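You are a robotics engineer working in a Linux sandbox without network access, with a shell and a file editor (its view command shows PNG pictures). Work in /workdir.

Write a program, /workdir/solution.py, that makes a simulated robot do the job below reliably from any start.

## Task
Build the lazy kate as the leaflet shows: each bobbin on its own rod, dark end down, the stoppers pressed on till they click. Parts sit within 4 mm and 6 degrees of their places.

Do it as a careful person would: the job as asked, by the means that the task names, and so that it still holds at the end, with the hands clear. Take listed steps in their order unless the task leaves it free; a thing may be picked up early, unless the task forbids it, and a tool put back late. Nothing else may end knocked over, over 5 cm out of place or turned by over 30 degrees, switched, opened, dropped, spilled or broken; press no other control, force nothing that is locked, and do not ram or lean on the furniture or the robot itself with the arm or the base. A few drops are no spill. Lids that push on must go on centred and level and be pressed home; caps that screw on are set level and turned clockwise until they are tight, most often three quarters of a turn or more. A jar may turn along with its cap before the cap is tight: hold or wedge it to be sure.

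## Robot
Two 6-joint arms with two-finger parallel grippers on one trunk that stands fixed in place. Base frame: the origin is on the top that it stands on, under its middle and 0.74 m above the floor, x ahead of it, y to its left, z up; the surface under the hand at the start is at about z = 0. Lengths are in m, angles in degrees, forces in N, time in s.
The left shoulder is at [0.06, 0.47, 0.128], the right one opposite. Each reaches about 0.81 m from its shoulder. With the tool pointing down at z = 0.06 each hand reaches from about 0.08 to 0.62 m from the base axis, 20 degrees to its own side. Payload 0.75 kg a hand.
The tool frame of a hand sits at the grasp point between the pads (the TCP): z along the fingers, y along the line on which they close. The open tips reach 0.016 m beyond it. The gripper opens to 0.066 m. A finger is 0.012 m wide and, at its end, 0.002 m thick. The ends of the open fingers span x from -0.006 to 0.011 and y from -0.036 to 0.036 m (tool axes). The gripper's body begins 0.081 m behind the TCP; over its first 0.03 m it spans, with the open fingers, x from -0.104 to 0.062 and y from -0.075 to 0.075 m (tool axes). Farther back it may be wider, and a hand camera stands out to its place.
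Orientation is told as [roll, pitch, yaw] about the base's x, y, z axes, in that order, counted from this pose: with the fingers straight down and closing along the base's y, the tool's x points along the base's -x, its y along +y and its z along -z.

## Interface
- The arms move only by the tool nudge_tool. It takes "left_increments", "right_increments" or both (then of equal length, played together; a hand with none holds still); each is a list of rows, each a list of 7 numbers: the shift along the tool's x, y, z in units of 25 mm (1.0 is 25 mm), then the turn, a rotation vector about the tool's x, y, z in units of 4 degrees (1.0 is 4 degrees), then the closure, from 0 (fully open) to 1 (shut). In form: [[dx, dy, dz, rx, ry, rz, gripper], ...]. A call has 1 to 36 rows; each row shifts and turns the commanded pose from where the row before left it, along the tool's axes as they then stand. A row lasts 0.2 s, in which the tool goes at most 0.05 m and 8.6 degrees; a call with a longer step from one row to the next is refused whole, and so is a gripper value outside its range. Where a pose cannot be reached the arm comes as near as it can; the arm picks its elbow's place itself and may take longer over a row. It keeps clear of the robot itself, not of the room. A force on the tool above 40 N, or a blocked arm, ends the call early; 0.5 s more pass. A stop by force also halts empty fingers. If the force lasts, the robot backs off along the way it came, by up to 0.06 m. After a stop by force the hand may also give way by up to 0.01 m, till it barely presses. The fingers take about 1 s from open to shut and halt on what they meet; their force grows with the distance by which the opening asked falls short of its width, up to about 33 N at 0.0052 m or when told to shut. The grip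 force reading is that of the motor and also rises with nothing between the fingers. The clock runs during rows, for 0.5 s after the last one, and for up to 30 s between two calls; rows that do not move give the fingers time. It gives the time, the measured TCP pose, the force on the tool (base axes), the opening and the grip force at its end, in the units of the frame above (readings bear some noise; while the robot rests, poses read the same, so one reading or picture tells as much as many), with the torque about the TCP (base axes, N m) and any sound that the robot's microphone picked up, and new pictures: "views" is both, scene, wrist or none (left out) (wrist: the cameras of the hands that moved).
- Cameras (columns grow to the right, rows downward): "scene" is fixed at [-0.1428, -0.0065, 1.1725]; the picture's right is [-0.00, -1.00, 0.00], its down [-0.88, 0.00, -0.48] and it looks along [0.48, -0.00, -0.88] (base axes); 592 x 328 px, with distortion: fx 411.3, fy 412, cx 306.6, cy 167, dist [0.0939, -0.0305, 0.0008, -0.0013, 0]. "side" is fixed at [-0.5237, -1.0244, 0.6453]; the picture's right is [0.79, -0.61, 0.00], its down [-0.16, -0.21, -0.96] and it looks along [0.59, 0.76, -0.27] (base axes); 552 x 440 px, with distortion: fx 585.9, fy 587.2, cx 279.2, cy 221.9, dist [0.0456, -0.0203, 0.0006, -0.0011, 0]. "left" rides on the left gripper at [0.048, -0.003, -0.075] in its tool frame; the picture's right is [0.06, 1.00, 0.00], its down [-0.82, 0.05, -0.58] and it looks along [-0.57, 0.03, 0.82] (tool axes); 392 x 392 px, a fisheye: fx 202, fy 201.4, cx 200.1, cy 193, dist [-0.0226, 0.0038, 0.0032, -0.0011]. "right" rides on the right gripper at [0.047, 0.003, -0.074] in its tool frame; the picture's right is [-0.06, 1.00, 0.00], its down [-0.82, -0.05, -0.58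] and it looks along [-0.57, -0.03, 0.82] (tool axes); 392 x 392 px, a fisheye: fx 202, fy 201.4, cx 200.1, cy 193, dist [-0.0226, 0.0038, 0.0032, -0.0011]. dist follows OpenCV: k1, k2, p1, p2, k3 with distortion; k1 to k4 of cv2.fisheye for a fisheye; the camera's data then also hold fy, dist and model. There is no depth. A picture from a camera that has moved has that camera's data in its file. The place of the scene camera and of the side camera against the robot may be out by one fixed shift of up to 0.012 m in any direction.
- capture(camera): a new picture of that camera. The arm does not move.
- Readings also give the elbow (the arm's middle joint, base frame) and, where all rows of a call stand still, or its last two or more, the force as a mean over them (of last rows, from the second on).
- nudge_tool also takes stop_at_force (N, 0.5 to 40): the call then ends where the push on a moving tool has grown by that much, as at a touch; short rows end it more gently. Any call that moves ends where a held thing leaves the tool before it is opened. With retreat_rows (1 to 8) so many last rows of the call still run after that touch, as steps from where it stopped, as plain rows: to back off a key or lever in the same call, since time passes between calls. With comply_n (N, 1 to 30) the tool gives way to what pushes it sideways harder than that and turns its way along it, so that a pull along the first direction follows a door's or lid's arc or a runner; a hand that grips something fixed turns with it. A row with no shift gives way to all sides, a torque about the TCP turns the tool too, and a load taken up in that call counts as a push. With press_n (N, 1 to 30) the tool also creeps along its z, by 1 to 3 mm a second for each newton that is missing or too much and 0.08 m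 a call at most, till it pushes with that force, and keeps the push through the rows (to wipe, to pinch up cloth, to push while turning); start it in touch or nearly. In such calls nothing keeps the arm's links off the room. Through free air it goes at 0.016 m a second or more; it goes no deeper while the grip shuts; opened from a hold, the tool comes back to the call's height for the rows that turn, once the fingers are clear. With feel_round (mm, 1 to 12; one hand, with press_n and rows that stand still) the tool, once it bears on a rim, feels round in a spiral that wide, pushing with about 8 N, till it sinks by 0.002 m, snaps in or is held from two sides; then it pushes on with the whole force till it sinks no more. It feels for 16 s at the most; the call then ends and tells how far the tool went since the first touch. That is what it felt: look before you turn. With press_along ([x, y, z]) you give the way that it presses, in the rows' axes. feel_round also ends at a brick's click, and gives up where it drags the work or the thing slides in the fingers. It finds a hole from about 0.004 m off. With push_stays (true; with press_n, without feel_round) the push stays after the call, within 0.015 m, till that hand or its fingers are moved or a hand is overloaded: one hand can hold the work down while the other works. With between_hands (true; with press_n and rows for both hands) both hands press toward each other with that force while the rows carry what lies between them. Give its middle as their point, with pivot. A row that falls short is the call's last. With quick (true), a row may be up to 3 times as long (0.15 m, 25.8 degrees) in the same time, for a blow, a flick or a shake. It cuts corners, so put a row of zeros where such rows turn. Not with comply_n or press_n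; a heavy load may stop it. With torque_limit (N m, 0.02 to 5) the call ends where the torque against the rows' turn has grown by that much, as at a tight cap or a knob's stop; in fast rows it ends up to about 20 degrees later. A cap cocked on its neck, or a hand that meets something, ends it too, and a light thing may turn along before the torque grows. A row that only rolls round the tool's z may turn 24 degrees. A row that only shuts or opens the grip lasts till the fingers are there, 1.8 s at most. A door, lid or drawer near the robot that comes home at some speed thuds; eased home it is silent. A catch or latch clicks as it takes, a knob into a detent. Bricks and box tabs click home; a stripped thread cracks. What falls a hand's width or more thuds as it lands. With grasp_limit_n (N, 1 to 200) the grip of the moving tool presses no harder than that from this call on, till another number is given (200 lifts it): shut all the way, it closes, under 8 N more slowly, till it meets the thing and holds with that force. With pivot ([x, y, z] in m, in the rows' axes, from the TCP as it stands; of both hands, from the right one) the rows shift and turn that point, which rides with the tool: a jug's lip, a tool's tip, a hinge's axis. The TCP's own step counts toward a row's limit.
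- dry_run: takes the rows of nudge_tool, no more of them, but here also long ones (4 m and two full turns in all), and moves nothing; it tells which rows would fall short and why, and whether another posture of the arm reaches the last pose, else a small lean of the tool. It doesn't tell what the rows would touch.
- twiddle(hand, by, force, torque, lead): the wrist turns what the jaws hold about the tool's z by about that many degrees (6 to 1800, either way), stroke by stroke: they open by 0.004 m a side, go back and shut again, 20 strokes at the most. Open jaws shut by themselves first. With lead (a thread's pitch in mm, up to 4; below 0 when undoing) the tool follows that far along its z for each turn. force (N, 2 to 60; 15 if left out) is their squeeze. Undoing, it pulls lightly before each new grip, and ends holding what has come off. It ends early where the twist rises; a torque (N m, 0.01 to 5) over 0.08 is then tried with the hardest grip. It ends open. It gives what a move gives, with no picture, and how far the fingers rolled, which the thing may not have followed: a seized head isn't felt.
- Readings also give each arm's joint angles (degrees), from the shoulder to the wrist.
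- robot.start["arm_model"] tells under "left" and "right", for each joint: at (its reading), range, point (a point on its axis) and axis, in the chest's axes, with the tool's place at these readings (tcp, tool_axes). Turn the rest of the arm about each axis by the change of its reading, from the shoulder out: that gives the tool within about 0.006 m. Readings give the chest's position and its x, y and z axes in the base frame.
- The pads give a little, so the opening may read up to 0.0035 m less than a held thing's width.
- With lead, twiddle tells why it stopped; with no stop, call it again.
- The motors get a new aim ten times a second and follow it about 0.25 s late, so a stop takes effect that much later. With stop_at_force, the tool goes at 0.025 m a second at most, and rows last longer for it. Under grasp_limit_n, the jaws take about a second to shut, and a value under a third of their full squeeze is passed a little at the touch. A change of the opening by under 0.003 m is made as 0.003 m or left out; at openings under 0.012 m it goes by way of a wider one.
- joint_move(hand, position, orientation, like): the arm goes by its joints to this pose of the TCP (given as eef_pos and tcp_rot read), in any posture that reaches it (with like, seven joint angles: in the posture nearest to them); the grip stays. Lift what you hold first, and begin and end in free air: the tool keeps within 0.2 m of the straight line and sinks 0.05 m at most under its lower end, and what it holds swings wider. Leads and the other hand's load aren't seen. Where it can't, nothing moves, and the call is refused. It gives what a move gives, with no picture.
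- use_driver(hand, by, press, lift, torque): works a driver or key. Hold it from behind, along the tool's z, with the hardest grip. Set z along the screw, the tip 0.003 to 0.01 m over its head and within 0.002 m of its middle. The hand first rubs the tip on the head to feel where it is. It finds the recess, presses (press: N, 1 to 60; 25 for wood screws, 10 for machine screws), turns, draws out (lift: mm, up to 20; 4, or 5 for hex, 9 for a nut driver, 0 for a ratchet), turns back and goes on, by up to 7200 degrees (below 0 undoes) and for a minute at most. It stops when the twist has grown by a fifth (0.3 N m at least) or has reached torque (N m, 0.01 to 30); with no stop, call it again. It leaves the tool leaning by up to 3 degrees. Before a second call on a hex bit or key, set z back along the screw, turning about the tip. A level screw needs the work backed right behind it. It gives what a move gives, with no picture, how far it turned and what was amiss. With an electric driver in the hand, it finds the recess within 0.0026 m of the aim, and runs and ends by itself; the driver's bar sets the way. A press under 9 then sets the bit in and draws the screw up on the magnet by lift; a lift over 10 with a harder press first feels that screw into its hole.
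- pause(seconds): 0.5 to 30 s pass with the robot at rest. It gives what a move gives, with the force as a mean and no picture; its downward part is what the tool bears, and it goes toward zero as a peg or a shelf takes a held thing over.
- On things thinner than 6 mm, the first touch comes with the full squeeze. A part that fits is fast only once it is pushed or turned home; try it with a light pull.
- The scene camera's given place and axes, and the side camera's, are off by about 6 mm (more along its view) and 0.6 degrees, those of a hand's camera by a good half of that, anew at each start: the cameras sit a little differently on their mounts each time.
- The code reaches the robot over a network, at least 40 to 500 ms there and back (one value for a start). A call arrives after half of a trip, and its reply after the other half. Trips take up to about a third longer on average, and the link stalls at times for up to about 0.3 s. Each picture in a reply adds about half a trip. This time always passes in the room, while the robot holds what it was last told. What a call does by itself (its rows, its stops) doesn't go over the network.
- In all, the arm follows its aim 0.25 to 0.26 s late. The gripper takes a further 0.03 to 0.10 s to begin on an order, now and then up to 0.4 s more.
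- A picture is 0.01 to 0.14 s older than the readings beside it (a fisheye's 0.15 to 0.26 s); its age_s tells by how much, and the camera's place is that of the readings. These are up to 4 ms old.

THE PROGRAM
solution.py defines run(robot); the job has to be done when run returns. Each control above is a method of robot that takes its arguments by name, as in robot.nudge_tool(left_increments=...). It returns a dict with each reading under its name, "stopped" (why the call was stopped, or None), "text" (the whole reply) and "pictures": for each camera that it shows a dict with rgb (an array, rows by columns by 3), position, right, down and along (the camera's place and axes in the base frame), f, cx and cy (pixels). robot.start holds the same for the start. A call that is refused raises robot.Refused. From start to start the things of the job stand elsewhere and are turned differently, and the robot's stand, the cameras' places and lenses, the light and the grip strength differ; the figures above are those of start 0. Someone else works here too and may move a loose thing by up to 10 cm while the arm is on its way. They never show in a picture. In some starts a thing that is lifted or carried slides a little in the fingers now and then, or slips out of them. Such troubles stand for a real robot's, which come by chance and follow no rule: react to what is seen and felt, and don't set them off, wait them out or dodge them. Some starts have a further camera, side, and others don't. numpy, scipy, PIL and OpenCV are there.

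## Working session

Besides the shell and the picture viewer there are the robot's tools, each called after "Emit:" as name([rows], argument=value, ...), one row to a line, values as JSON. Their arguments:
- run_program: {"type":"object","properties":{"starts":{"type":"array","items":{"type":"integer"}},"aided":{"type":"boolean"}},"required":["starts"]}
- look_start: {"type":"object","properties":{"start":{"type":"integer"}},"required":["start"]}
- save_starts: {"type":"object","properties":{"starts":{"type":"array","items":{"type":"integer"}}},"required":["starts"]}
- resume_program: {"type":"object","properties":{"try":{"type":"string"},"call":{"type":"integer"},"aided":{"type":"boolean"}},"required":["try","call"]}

Start 0 reads:
time: 0.0
left_eef_pos: [0.3311, 0.4641, 0.3203]
left_tcp_rot: [0.1, 0.7, 0.0]
left_wrist_force: [-0.1, -0.1, -1.1]
left_wrist_torque: [0.0, -0.02, 0.0]
left_grip_width: 0.066
left_gripper_force: 0.1
left_joint angles: [1.3, -13.8, 0.0, 87.1, -0.1, 107.5, 1.3]
left_elbow: [0.046, 0.47, 0.434]
right_eef_pos: [0.3008, -0.4704, 0.3252]
right_tcp_rot: [-0.2, 0.6, -0.3]
right_wrist_force: [0.2, -0.1, 0.5]
right_wrist_torque: [-0.02, 0.0, -0.02]
right_grip_width: 0.066
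right_gripper_force: 0.2
right_joint angles: [0.1, -19.1, 0.0, 90.9, -0.2, 108.9, 0.2]
right_elbow: [0.018, -0.4699, 0.431]
chest position: [-0.0002, 0.0, 0.1281]
chest axes: [[1.0, 0.0, 0.0], [0.0, 1.0, 0.0], [0.0, 0.0, 1.0]]
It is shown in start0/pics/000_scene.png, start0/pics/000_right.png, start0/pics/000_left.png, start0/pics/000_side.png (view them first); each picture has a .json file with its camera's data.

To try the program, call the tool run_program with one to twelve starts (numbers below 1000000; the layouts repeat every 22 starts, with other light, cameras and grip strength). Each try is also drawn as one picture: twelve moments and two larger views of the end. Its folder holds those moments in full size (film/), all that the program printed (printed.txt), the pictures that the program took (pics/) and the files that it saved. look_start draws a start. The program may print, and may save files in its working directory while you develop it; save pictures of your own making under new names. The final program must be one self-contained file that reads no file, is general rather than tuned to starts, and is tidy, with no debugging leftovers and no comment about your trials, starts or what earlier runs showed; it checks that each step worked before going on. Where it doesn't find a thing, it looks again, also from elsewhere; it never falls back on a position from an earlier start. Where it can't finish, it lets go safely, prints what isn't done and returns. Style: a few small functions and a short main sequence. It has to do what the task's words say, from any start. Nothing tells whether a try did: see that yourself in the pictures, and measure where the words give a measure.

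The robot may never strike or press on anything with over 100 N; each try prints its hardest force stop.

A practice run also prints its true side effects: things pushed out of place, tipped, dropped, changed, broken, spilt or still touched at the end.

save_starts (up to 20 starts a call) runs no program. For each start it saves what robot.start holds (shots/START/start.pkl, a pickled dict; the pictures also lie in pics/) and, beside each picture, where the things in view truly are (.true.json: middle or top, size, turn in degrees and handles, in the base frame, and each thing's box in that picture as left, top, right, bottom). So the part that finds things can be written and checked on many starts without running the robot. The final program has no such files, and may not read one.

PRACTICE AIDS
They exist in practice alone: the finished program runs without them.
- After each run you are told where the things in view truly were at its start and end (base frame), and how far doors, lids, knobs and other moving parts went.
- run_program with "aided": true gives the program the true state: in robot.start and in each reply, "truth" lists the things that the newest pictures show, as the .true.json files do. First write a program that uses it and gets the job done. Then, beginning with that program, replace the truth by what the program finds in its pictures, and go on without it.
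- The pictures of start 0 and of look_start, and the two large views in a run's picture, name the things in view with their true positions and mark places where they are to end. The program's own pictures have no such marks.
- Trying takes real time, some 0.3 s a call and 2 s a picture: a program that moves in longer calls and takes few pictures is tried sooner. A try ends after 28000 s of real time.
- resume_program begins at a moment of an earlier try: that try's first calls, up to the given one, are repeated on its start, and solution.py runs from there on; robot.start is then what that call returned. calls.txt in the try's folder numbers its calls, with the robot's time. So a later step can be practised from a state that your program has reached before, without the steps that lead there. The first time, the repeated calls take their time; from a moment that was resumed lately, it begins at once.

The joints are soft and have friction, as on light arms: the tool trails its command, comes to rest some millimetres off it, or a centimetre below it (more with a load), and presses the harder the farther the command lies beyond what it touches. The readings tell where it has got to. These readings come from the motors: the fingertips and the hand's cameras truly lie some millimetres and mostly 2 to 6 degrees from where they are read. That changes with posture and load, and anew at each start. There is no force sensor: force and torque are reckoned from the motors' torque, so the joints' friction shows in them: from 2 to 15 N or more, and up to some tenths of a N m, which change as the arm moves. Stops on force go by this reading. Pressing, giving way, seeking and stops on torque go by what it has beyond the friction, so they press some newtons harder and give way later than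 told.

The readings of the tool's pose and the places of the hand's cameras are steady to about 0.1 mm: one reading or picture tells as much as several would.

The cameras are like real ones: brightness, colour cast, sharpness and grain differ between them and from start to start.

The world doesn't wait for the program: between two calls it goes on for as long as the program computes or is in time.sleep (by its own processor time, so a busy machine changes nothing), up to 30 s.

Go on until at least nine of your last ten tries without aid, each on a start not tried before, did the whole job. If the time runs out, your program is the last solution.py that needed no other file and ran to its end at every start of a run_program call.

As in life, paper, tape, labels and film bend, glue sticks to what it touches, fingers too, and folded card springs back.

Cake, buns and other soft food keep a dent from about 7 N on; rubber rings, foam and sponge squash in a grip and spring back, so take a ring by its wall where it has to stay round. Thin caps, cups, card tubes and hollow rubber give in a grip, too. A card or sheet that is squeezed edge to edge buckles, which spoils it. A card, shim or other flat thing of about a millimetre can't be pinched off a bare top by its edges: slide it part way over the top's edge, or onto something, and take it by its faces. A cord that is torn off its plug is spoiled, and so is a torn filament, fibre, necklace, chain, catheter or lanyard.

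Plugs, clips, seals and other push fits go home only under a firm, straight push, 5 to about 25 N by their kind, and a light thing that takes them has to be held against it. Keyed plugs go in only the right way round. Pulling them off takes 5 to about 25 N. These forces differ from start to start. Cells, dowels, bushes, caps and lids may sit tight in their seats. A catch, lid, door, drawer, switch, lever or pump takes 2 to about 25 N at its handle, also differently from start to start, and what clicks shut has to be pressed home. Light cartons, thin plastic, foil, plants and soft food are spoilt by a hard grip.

```bash
cd /workdir; ls -laR . | head -50; cat start0/pics/*.json; nproc; free -g; python3 -c "import cv2, numpy, scipy; print(cv2.__version__, numpy.__version__, scipy.__version__)"
```

```text
.:
total 16
drwxr-xr-x  4 agent agent 4096 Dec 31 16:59 .
drwxr-xr-x 22 root  root  4096 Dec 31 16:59 ..
drwxr-xr-x  2 agent agent 4096 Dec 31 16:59 pics
drwxr-xr-x  3 agent agent 4096 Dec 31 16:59 start0

./pics:
total 8
drwxr-xr-x 2 agent agent 4096 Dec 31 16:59 .
drwxr-xr-x 4 agent agent 4096 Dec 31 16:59 ..

./start0:
total 12
drwxr-xr-x 3 agent agent 4096 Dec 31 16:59 .
drwxr-xr-x 4 agent agent 4096 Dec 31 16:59 ..
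drwxr-xr-x 2 agent agent 4096 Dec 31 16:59 pics

./start0/pics:
total 1208
drwxr-xr-x 2 agent agent   4096 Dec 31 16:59 .
drwxr-xr-x 3 agent agent   4096 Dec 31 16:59 ..
-rw-r--r-- 1 agent agent    274 Jan  1  1970 000_left.json
-rw-r--r-- 1 agent agent 242722 Jan  1  1970 000_left.png
-rw-r--r-- 1 agent agent    277 Jan  1  1970 000_right.json
-rw-r--r-- 1 agent agent 248095 Jan  1  1970 000_right.png
-rw-r--r-- 1 agent agent    277 Jan  1  1970 000_scene.json
-rw-r--r-- 1 agent agent 311965 Jan  1  1970 000_scene.png
-rw-r--r-- 1 agent agent    278 Jan  1  1970 000_side.json
-rw-r--r-- 1 agent agent 397535 Jan  1  1970 000_side.png
{"position": [0.2837, 0.461, 0.3953], "right": [-0.0594, 0.9982, 0.0032], "down": [0.8235, 0.0472, 0.5654], "along": [0.5643, 0.0362, -0.8248], "f": 202.0, "cx": 200.1, "cy": 193.0, "fy": 201.4, "dist": [-0.0226, 0.0038, 0.0032, -0.0011], "model": "fisheye", "age_s": 0.194}{"position": [0.2549, -0.4669, 0.3986], "right": [0.0647, 0.9979, -0.0038], "down": [0.8227, -0.0512, 0.5662], "along": [0.5648, -0.0397, -0.8243], "f": 202.0, "cx": 200.1, "cy": 193.0, "fy": 201.4, "dist": [-0.0226, 0.0038, 0.0032, -0.0011], "model": "fisheye", "age_s": 0.24}{"position": [-0.1428, -0.0065, 1.1725], "right": [-0.0014, -1.0, 0.0], "down": [-0.8795, 0.0012, -0.4759], "along": [0.4759, -0.0007, -0.8795], "f": 411.3, "cx": 306.6, "cy": 167.0, "fy": 412.0, "dist": [0.0939, -0.0305, 0.0008, -0.0013, 0], "model": "radial", "age_s": 0.107}{"position": [-0.5237, -1.0244, 0.6453], "right": [0.7931, -0.6091, 0.0], "down": [-0.1628, -0.2119, -0.9636], "along": [0.587, 0.7642, -0.2672], "f": 585.9, "cx": 279.2, "cy": 221.9, "fy": 587.2, "dist": [0.0456, -0.0203, 0.0006, -0.0011, 0], "model": "radial", "age_s": 0.097}2
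               total        used        free      shared  buff/cache   available
Mem:               3           0           3           0           0           3
Swap:              0           0           0
4.12.0 2.3.5 1.16.1
```

View /workdir/start0/pics/000_scene.png

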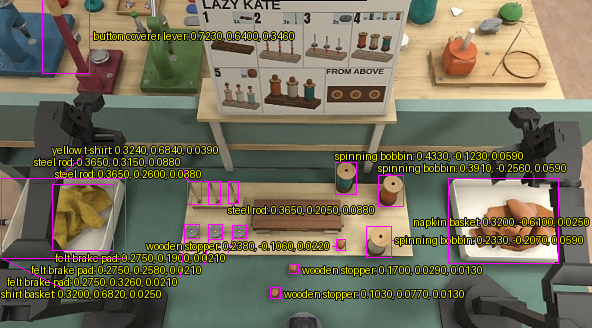

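View /workdir/start0/pics/000_right.png

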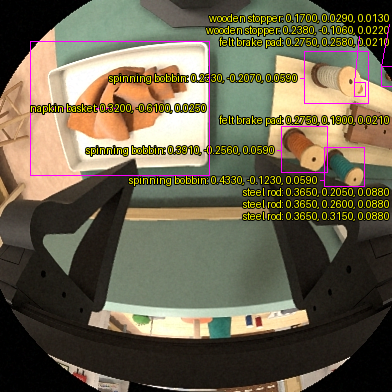

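View /workdir/start0/pics/000_left.png

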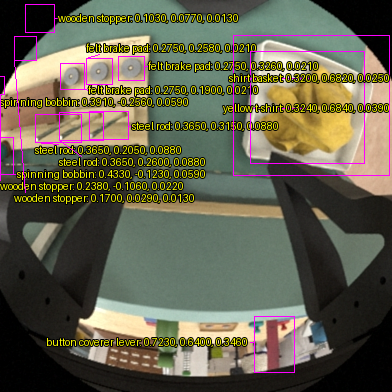

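View /workdir/start0/pics/000_side.png

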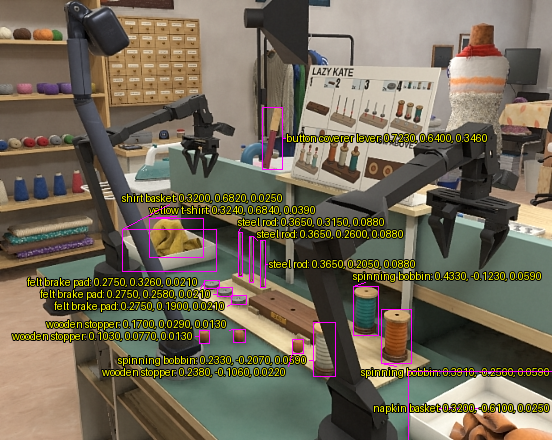

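Emit:
save_starts(starts=[0,1,2,3,4,5,6,7,8,9,10,11,12,13,14,15,16,17,18,19])

```text
shots/0: start.pkl, pics/000_scene.true.json, pics/000_right.true.json, pics/000_left.true.json, pics/000_side.true.json
shots/1: start.pkl, pics/000_scene.true.json, pics/000_right.true.json, pics/000_left.true.json, pics/000_side.true.json
shots/2: start.pkl, pics/000_scene.true.json, pics/000_right.true.json, pics/000_left.true.json, pics/000_side.true.json
shots/3: start.pkl, pics/000_scene.true.json, pics/000_right.true.json, pics/000_left.true.json, pics/000_side.true.json
shots/4: start.pkl, pics/000_scene.true.json, pics/000_right.true.json, pics/000_left.true.json, pics/000_side.true.json
shots/5: start.pkl, pics/000_scene.true.json, pics/000_right.true.json, pics/000_left.true.json, pics/000_side.true.json
shots/6: start.pkl, pics/000_scene.true.json, pics/000_right.true.json, pics/000_left.true.json, pics/000_side.true.json
shots/7: start.pkl, pics/000_scene.true.json, pics/000_right.true.json, pics/000_left.true.json, pics/000_side.true.json
shots/8: start.pkl, pics/000_scene.true.json, pics/000_right.true.json, pics/000_left.true.json, pics/000_side.true.json
shots/9: start.pkl, pics/000_scene.true.json, pics/000_right.true.json, pics/000_left.true.json, pics/000_side.true.json
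shots/10: start.pkl, pics/000_scene.true.json, pics/000_right.true.json, pics/000_left.true.json, pics/000_side.true.json
shots/11: start.pkl, pics/000_scene.true.json, pics/000_right.true.json, pics/000_left.true.json, pics/000_side.true.json
shots/12: start.pkl, pics/000_scene.true.json, pics/000_right.true.json, pics/000_left.true.json, pics/000_side.true.json
shots/13: start.pkl, pics/000_scene.true.json, pics/000_right.true.json, pics/000_left.true.json, pics/000_side.true.json
shots/14: start.pkl, pics/000_scene.true.json, pics/000_right.true.json, pics/000_left.true.json, pics/000_side.true.json
shots/15: start.pkl, pics/000_scene.true.json, pics/000_right.true.json, pics/000_left.true.json, pics/000_side.true.json
shots/16: start.pkl, pics/000_scene.true.json, pics/000_right.true.json, pics/000_left.true.json, pics/000_side.true.json
shots/17: start.pkl, pics/000_scene.true.json, pics/000_right.true.json, pics/000_left.true.json, pics/000_side.true.json
shots/18: start.pkl, pics/000_scene.true.json, pics/000_right.true.json, pics/000_left.true.json, pics/000_side.true.json
shots/19: start.pkl, pics/000_scene.true.json, pics/000_right.true.json, pics/000_left.true.json, pics/000_side.true.json
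```

Emit:
save_starts(starts=[20,21,22,23,24,25,26,27,28,29,30,31,32,33,34,35,36,37,38,39])

```text
shots/20: start.pkl, pics/000_scene.true.json, pics/000_right.true.json, pics/000_left.true.json, pics/000_side.true.json
shots/21: start.pkl, pics/000_scene.true.json, pics/000_right.true.json, pics/000_left.true.json, pics/000_side.true.json
shots/22: start.pkl, pics/000_scene.true.json, pics/000_right.true.json, pics/000_left.true.json, pics/000_side.true.json
shots/23: start.pkl, pics/000_scene.true.json, pics/000_right.true.json, pics/000_left.true.json, pics/000_side.true.json
shots/24: start.pkl, pics/000_scene.true.json, pics/000_right.true.json, pics/000_left.true.json, pics/000_side.true.json
shots/25: start.pkl, pics/000_scene.true.json, pics/000_right.true.json, pics/000_left.true.json, pics/000_side.true.json
shots/26: start.pkl, pics/000_scene.true.json, pics/000_right.true.json, pics/000_left.true.json, pics/000_side.true.json
shots/27: start.pkl, pics/000_scene.true.json, pics/000_right.true.json, pics/000_left.true.json, pics/000_side.true.json
start 28: the simulator could not run this start; take another
shots/29: start.pkl, pics/000_scene.true.json, pics/000_right.true.json, pics/000_left.true.json, pics/000_side.true.json
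shots/30: start.pkl, pics/000_scene.true.json, pics/000_right.true.json, pics/000_left.true.json, pics/000_side.true.json
shots/31: start.pkl, pics/000_scene.true.json, pics/000_right.true.json, pics/000_left.true.json, pics/000_side.true.json
shots/32: start.pkl, pics/000_scene.true.json, pics/000_right.true.json, pics/000_left.true.json, pics/000_side.true.json
shots/33: start.pkl, pics/000_scene.true.json, pics/000_right.true.json, pics/000_left.true.json, pics/000_side.true.json
shots/34: start.pkl, pics/000_scene.true.json, pics/000_right.true.json, pics/000_left.true.json, pics/000_side.true.json
shots/35: start.pkl, pics/000_scene.true.json, pics/000_right.true.json, pics/000_left.true.json, pics/000_side.true.json
shots/36: start.pkl, pics/000_scene.true.json, pics/000_right.true.json, pics/000_left.true.json, pics/000_side.true.json
shots/37: start.pkl, pics/000_scene.true.json, pics/000_right.true.json, pics/000_left.true.json, pics/000_side.true.json
shots/38: start.pkl, pics/000_scene.true.json, pics/000_right.true.json, pics/000_left.true.json, pics/000_side.true.json
shots/39: start.pkl, pics/000_scene.true.json, pics/000_right.true.json, pics/000_left.true.json, pics/000_side.true.json
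```

```bash
cd /workdir; ls -R shots/0 shots/1; cat shots/0/pics/000_scene.true.json; echo; python3 -c "
import pickle
d=pickle.load(open('shots/0/start.pkl','rb'))
for k,v in d.items():
    if k=='pictures':
        for c,p in v.items(): print(c,{a:(b if a!='rgb' else b.shape) for a,b in p.items()})
    else: print(k,v)
"
```

```text
shots/0:
pics
start.pkl

shots/0/pics:
000_left.json
000_left.png
000_left.true.json
000_right.json
000_right.png
000_right.true.json
000_scene.json
000_scene.png
000_scene.true.json
000_side.json
000_side.png
000_side.true.json

shots/1:
pics
start.pkl

shots/1/pics:
000_left.json
000_left.png
000_left.true.json
000_right.json
000_right.png
000_right.true.json
000_scene.json
000_scene.png
000_scene.true.json
000_side.json
000_side.png
000_side.true.json
{"time_s": 0.0, "things": [{"name": "steel rod", "centre": [0.365, 0.205, 0.088], "size": [0.012, 0.012, 0.15], "yaw": -90.0, "tilt": 0, "foot_top_z": [0.013, 0.163], "box": [228, 181, 238, 203]}, {"name": "felt brake pad", "centre": [0.275, 0.19, 0.021], "size": [0.04, 0.04, 0.008], "yaw": -90.0, "tilt": 0, "foot_top_z": [0.017, 0.025], "box": [232, 225, 246, 238]}, {"name": "spinning bobbin", "centre": [0.391, -0.256, 0.059], "size": [0.056, 0.056, 0.1], "yaw": 178.0, "tilt": 0, "foot_top_z": [0.009, 0.109], "box": [378, 175, 403, 206]}, {"name": "steel rod", "centre": [0.365, 0.26, 0.088], "size": [0.012, 0.012, 0.15], "yaw": -90.0, "tilt": 0, "foot_top_z": [0.013, 0.163], "box": [208, 181, 220, 204]}, {"name": "felt brake pad", "centre": [0.275, 0.258, 0.021], "size": [0.04, 0.04, 0.008], "yaw": -90.0, "tilt": 0, "foot_top_z": [0.017, 0.025], "box": [208, 224, 222, 239]}, {"name": "spinning bobbin", "centre": [0.233, -0.207, 0.059], "size": [0.056, 0.056, 0.1], "yaw": 131.0, "tilt": 0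, "foot_top_z": [0.009, 0.109], "box": [366, 226, 391, 257]}, {"name": "steel rod", "centre": [0.365, 0.315, 0.088], "size": [0.012, 0.012, 0.15], "yaw": -90.0, "tilt": 0, "foot_top_z": [0.013, 0.163], "box": [187, 181, 201, 204]}, {"name": "felt brake pad", "centre": [0.275, 0.326, 0.021], "size": [0.04, 0.04, 0.008], "yaw": -90.0, "tilt": 0, "foot_top_z": [0.017, 0.025], "box": [184, 224, 199, 238]}, {"name": "spinning bobbin", "centre": [0.433, -0.123, 0.059], "size": [0.056, 0.056, 0.1], "yaw": -177.0, "tilt": 0, "foot_top_z": [0.009, 0.109], "box": [335, 162, 356, 194]}, {"name": "wooden stopper", "centre": [0.103, 0.077, 0.013], "size": [0.026, 0.026, 0.026], "yaw": -178.0, "tilt": 0, "foot_top_z": [0.0, 0.026], "box": [270, 287, 280, 298]}, {"name": "wooden stopper", "centre": [0.238, -0.106, 0.022], "size": [0.026, 0.026, 0.026], "yaw": -93.0, "tilt": 0, "foot_top_z": [0.009, 0.035], "box": [336, 239, 345, 250]}, {"name": "wooden stopper", "centre": [0.17, 0.029, 0.013], "size": [0.026, 0.026, 0.026], "yaw": 54.0, "tilt": 0, "foot_top_z": [0.0, 0.026], "box": [289, 264, 298, 273]}, {"name": "napkin basket", "centre": [0.32, -0.61, 0.025], "size": [0.32, 0.24, 0.05], "yaw": -90.0, "tilt": 0, "foot_top_z": [0.0, 0.05], "box": [448, 178, 558, 263]}, {"name": "yellow t-shirt", "centre": [0.324, 0.684, 0.039], "corners": [[0.427, 0.695, 0.013], [0.258, 0.789, 0.009], [0.223, 0.678, 0.015], [0.367, 0.575, 0.013]], "top_z": 0.125, "own_corners": [[0.265, 0.678, 0.006], [0.306, 0.683, 0.005], [0.361, 0.586, 0.005], [0.278, 0.76, 0.005]], "lies_open": 0.2, "neck": [0.417, 0.677, 0.005], "box": [52, 184, 113, 250]}, {"name": "shirt basket", "centre": [0.32, 0.682, 0.025], "size": [0.264, 0.225, 0.05], "yaw": -90.0, "tilt": 0, "foot_top_z": [0.0, 0.05], "box": [1, 178, 125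, 258]}, {"name": "button coverer lever", "centre": [0.723, 0.64, 0.346], "handles": [[0.743, 0.64, 0.434]], "moves": "turns", "axis": [0.0, 1.0, 0.0], "pivot": [0.69, 0.64, 0.215], "now": -0.0, "shut_open": [0.0, 75.0], "box": [42, -4, 89, 73]}]}
stopped None
text time: 0.0
left_eef_pos: [0.3311, 0.4641, 0.3203]
left_tcp_rot: [0.1, 0.7, 0.0]
left_wrist_force: [-0.1, -0.1, -1.1]
left_wrist_torque: [0.0, -0.02, 0.0]
left_grip_width: 0.066
left_gripper_force: 0.1
left_joint angles: [1.3, -13.8, 0.0, 87.1, -0.1, 107.5, 1.3]
left_elbow: [0.046, 0.47, 0.434]
right_eef_pos: [0.3008, -0.4704, 0.3252]
right_tcp_rot: [-0.2, 0.6, -0.3]
right_wrist_force: [0.2, -0.1, 0.5]
right_wrist_torque: [-0.02, 0.0, -0.02]
right_grip_width: 0.066
right_gripper_force: 0.2
right_joint angles: [0.1, -19.1, 0.0, 90.9, -0.2, 108.9, 0.2]
right_elbow: [0.018, -0.4699, 0.431]
chest position: [-0.0002, 0.0, 0.1281]
chest axes: [[1.0, 0.0, 0.0], [0.0, 1.0, 0.0], [0.0, 0.0, 1.0]]
time 0.0
left_eef_pos [0.3311, 0.4641, 0.3203]
left_tcp_rot [0.1, 0.7, 0.0]
left_wrist_force [-0.1, -0.1, -1.1]
left_wrist_torque [0.0, -0.02, 0.0]
left_grip_width 0.066
left_gripper_force 0.1
left_joint angles [1.3, -13.8, 0.0, 87.1, -0.1, 107.5, 1.3]
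left_elbow [0.046, 0.47, 0.434]
right_eef_pos [0.3008, -0.4704, 0.3252]
right_tcp_rot [-0.2, 0.6, -0.3]
right_wrist_force [0.2, -0.1, 0.5]
right_wrist_torque [-0.02, 0.0, -0.02]
right_grip_width 0.066
right_gripper_force 0.2
right_joint angles [0.1, -19.1, 0.0, 90.9, -0.2, 108.9, 0.2]
right_elbow [0.018, -0.4699, 0.431]
chest position [-0.0002, 0.0, 0.1281]
chest axes [[1.0, 0.0, 0.0], [0.0, 1.0, 0.0], [0.0, 0.0, 1.0]]
scene {'position': array([-0.1428, -0.0065,  1.1725]), 'right': array([-0.0014, -1.    ,  0.    ]), 'down': array([-0.8795,  0.0012, -0.4759]), 'along': array([ 4.759e-01, -7.000e-04, -8.795e-01]), 'f': 411.3, 'cx': 306.6, 'cy': 167.0, 'fy': 412.0, 'dist': array([ 0.0939, -0.0305,  0.0008, -0.0013,  0.    ]), 'model': 'radial', 'age_s': 0.107, 'rgb': (328, 592, 3)}
right {'position': array([ 0.2549, -0.4669,  0.3986]), 'right': array([ 0.0647,  0.9979, -0.0038]), 'down': array([ 0.8227, -0.0512,  0.5662]), 'along': array([ 0.5648, -0.0397, -0.8243]), 'f': 202.0, 'cx': 200.1, 'cy': 193.0, 'fy': 201.4, 'dist': array([-0.0226,  0.0038,  0.0032, -0.0011]), 'model': 'fisheye', 'age_s': 0.24, 'rgb': (392, 392, 3)}
left {'position': array([0.2837, 0.461 , 0.3953]), 'right': array([-0.0594,  0.9982,  0.0032]), 'down': array([0.8235, 0.0472, 0.5654]), 'along': array([ 0.5643,  0.0362, -0.8248]), 'f': 202.0, 'cx': 200.1, 'cy': 193.0, 'fy': 201.4, 'dist': array([-0.0226,  0.0038,  0.0032, -0.0011]), 'model': 'fisheye', 'age_s': 0.194, 'rgb': (392, 392, 3)}
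side {'position': array([-0.5237, -1.0244,  0.6453]), 'right': array([ 0.7931, -0.6091,  0.    ]), 'down': array([-0.1628, -0.2119, -0.9636]), 'along': array([ 0.587 ,  0.7642, -0.2672]), 'f': 585.9, 'cx': 279.2, 'cy': 221.9, 'fy': 587.2, 'dist': array([ 0.0456, -0.0203,  0.0006, -0.0011,  0.    ]), 'model': 'radial', 'age_s': 0.097, 'rgb': (440, 552, 3)}
arm_model {'left': {'at': [1.32, -13.83, 0.0, 87.07, -0.1, 107.46, 1.26], 'range': [[-175.0, 175.0], [-104.0, 70.0], [0.0, 0.0], [2.0, 178.0], [-175.0, 175.0], [-105.0, 126.0], [-175.0, 175.0]], 'point': [[0.06, 0.47, -0.048], [0.06, 0.47, 0.0], [0.06, 0.47, 0.0], [0.0461, 0.4703, 0.3056], [0.2376, 0.4659, 0.3632], [0.3333, 0.4637, 0.3921], [0.332, 0.4639, 0.2873]], 'axis': [[0.0, 0.0, -1.0], [0.023, 0.9997, 0.0], [0.0, 0.0, 0.0], [0.023, 0.9997, 0.0], [-0.9573, 0.022, -0.2883], [0.0225, 0.9997, 0.0016], [0.0122, -0.0019, 0.9999]], 'slides': [False, False, False, False, False, False, False], 'tcp': [0.3309, 0.4641, 0.1923], 'tool_axes': [[-0.9999, -0.0002, 0.0114], [-0.0002, 1.0, 0.0019], [-0.0114, 0.0019, -0.9999]]}, 'right': {'at': [0.07, -19.11, 0.0, 90.86, -0.21, 108.88, 0.22], 'range': [[-175.0, 175.0], [-104.0, 70.0], [0.0, 0.0], [2.0, 178.0], [-175.0, 175.0], [-105.0, 126.0], [-175.0, 175.0]], 'point': [[0.06, -0.47, -0.048], [0.06, -0.47, 0.0], [0.06, -0.47, 0.0], [0.0181, -0.4701, 0.303], [0.208, -0.4698, 0.3656], [0.303, -0.4697, 0.397], [0.3018, -0.47, 0.2922]], 'axis': [[0.0, 0.0, 1.0], [-0.0013, 1.0, 0.0], [0.0, 0.0, 0.0], [-0.0013, 1.0, 0.0], [0.9497, 0.0012, 0.3132], [-0.0002, 1.0, -0.0034], [-0.011, -0.0034, -0.9999]], 'slides': [False, False, False, False, False, False, False], 'tcp': [0.3008, -0.4704, 0.1972], 'tool_axes': [[-0.9999, 0.0045, 0.0102], [0.0045, 1.0, -0.0035], [-0.0102, -0.0034, -0.9999]]}}
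```

```bash
cd /workdir; mkdir -p v; cat > up.py <<'E'
import sys,cv2
# up.py in out scale [x0 y0 x1 y1]
im=cv2.imread(sys.argv[1]); s=float(sys.argv[3])
if len(sys.argv)>4:
    x0,y0,x1,y1=map(int,sys.argv[4:8]); im=im[y0:y1,x0:x1]
cv2.imwrite(sys.argv[2],cv2.resize(im,None,fx=s,fy=s,interpolation=cv2.INTER_CUBIC))
E
python3 up.py shots/0/pics/000_scene.png v/a.png 6 195 0 405 125;python3 up.py shots/0/pics/000_scene.png v/b.png 5 170 150 420 310; python3 up.py shots/0/pics/000_side.png v/c.png 5 180 210 440 400; python3 up.py shots/0/pics/000_side.png v/d.png 7 280 55 450 215
```

```text
(no output)
```

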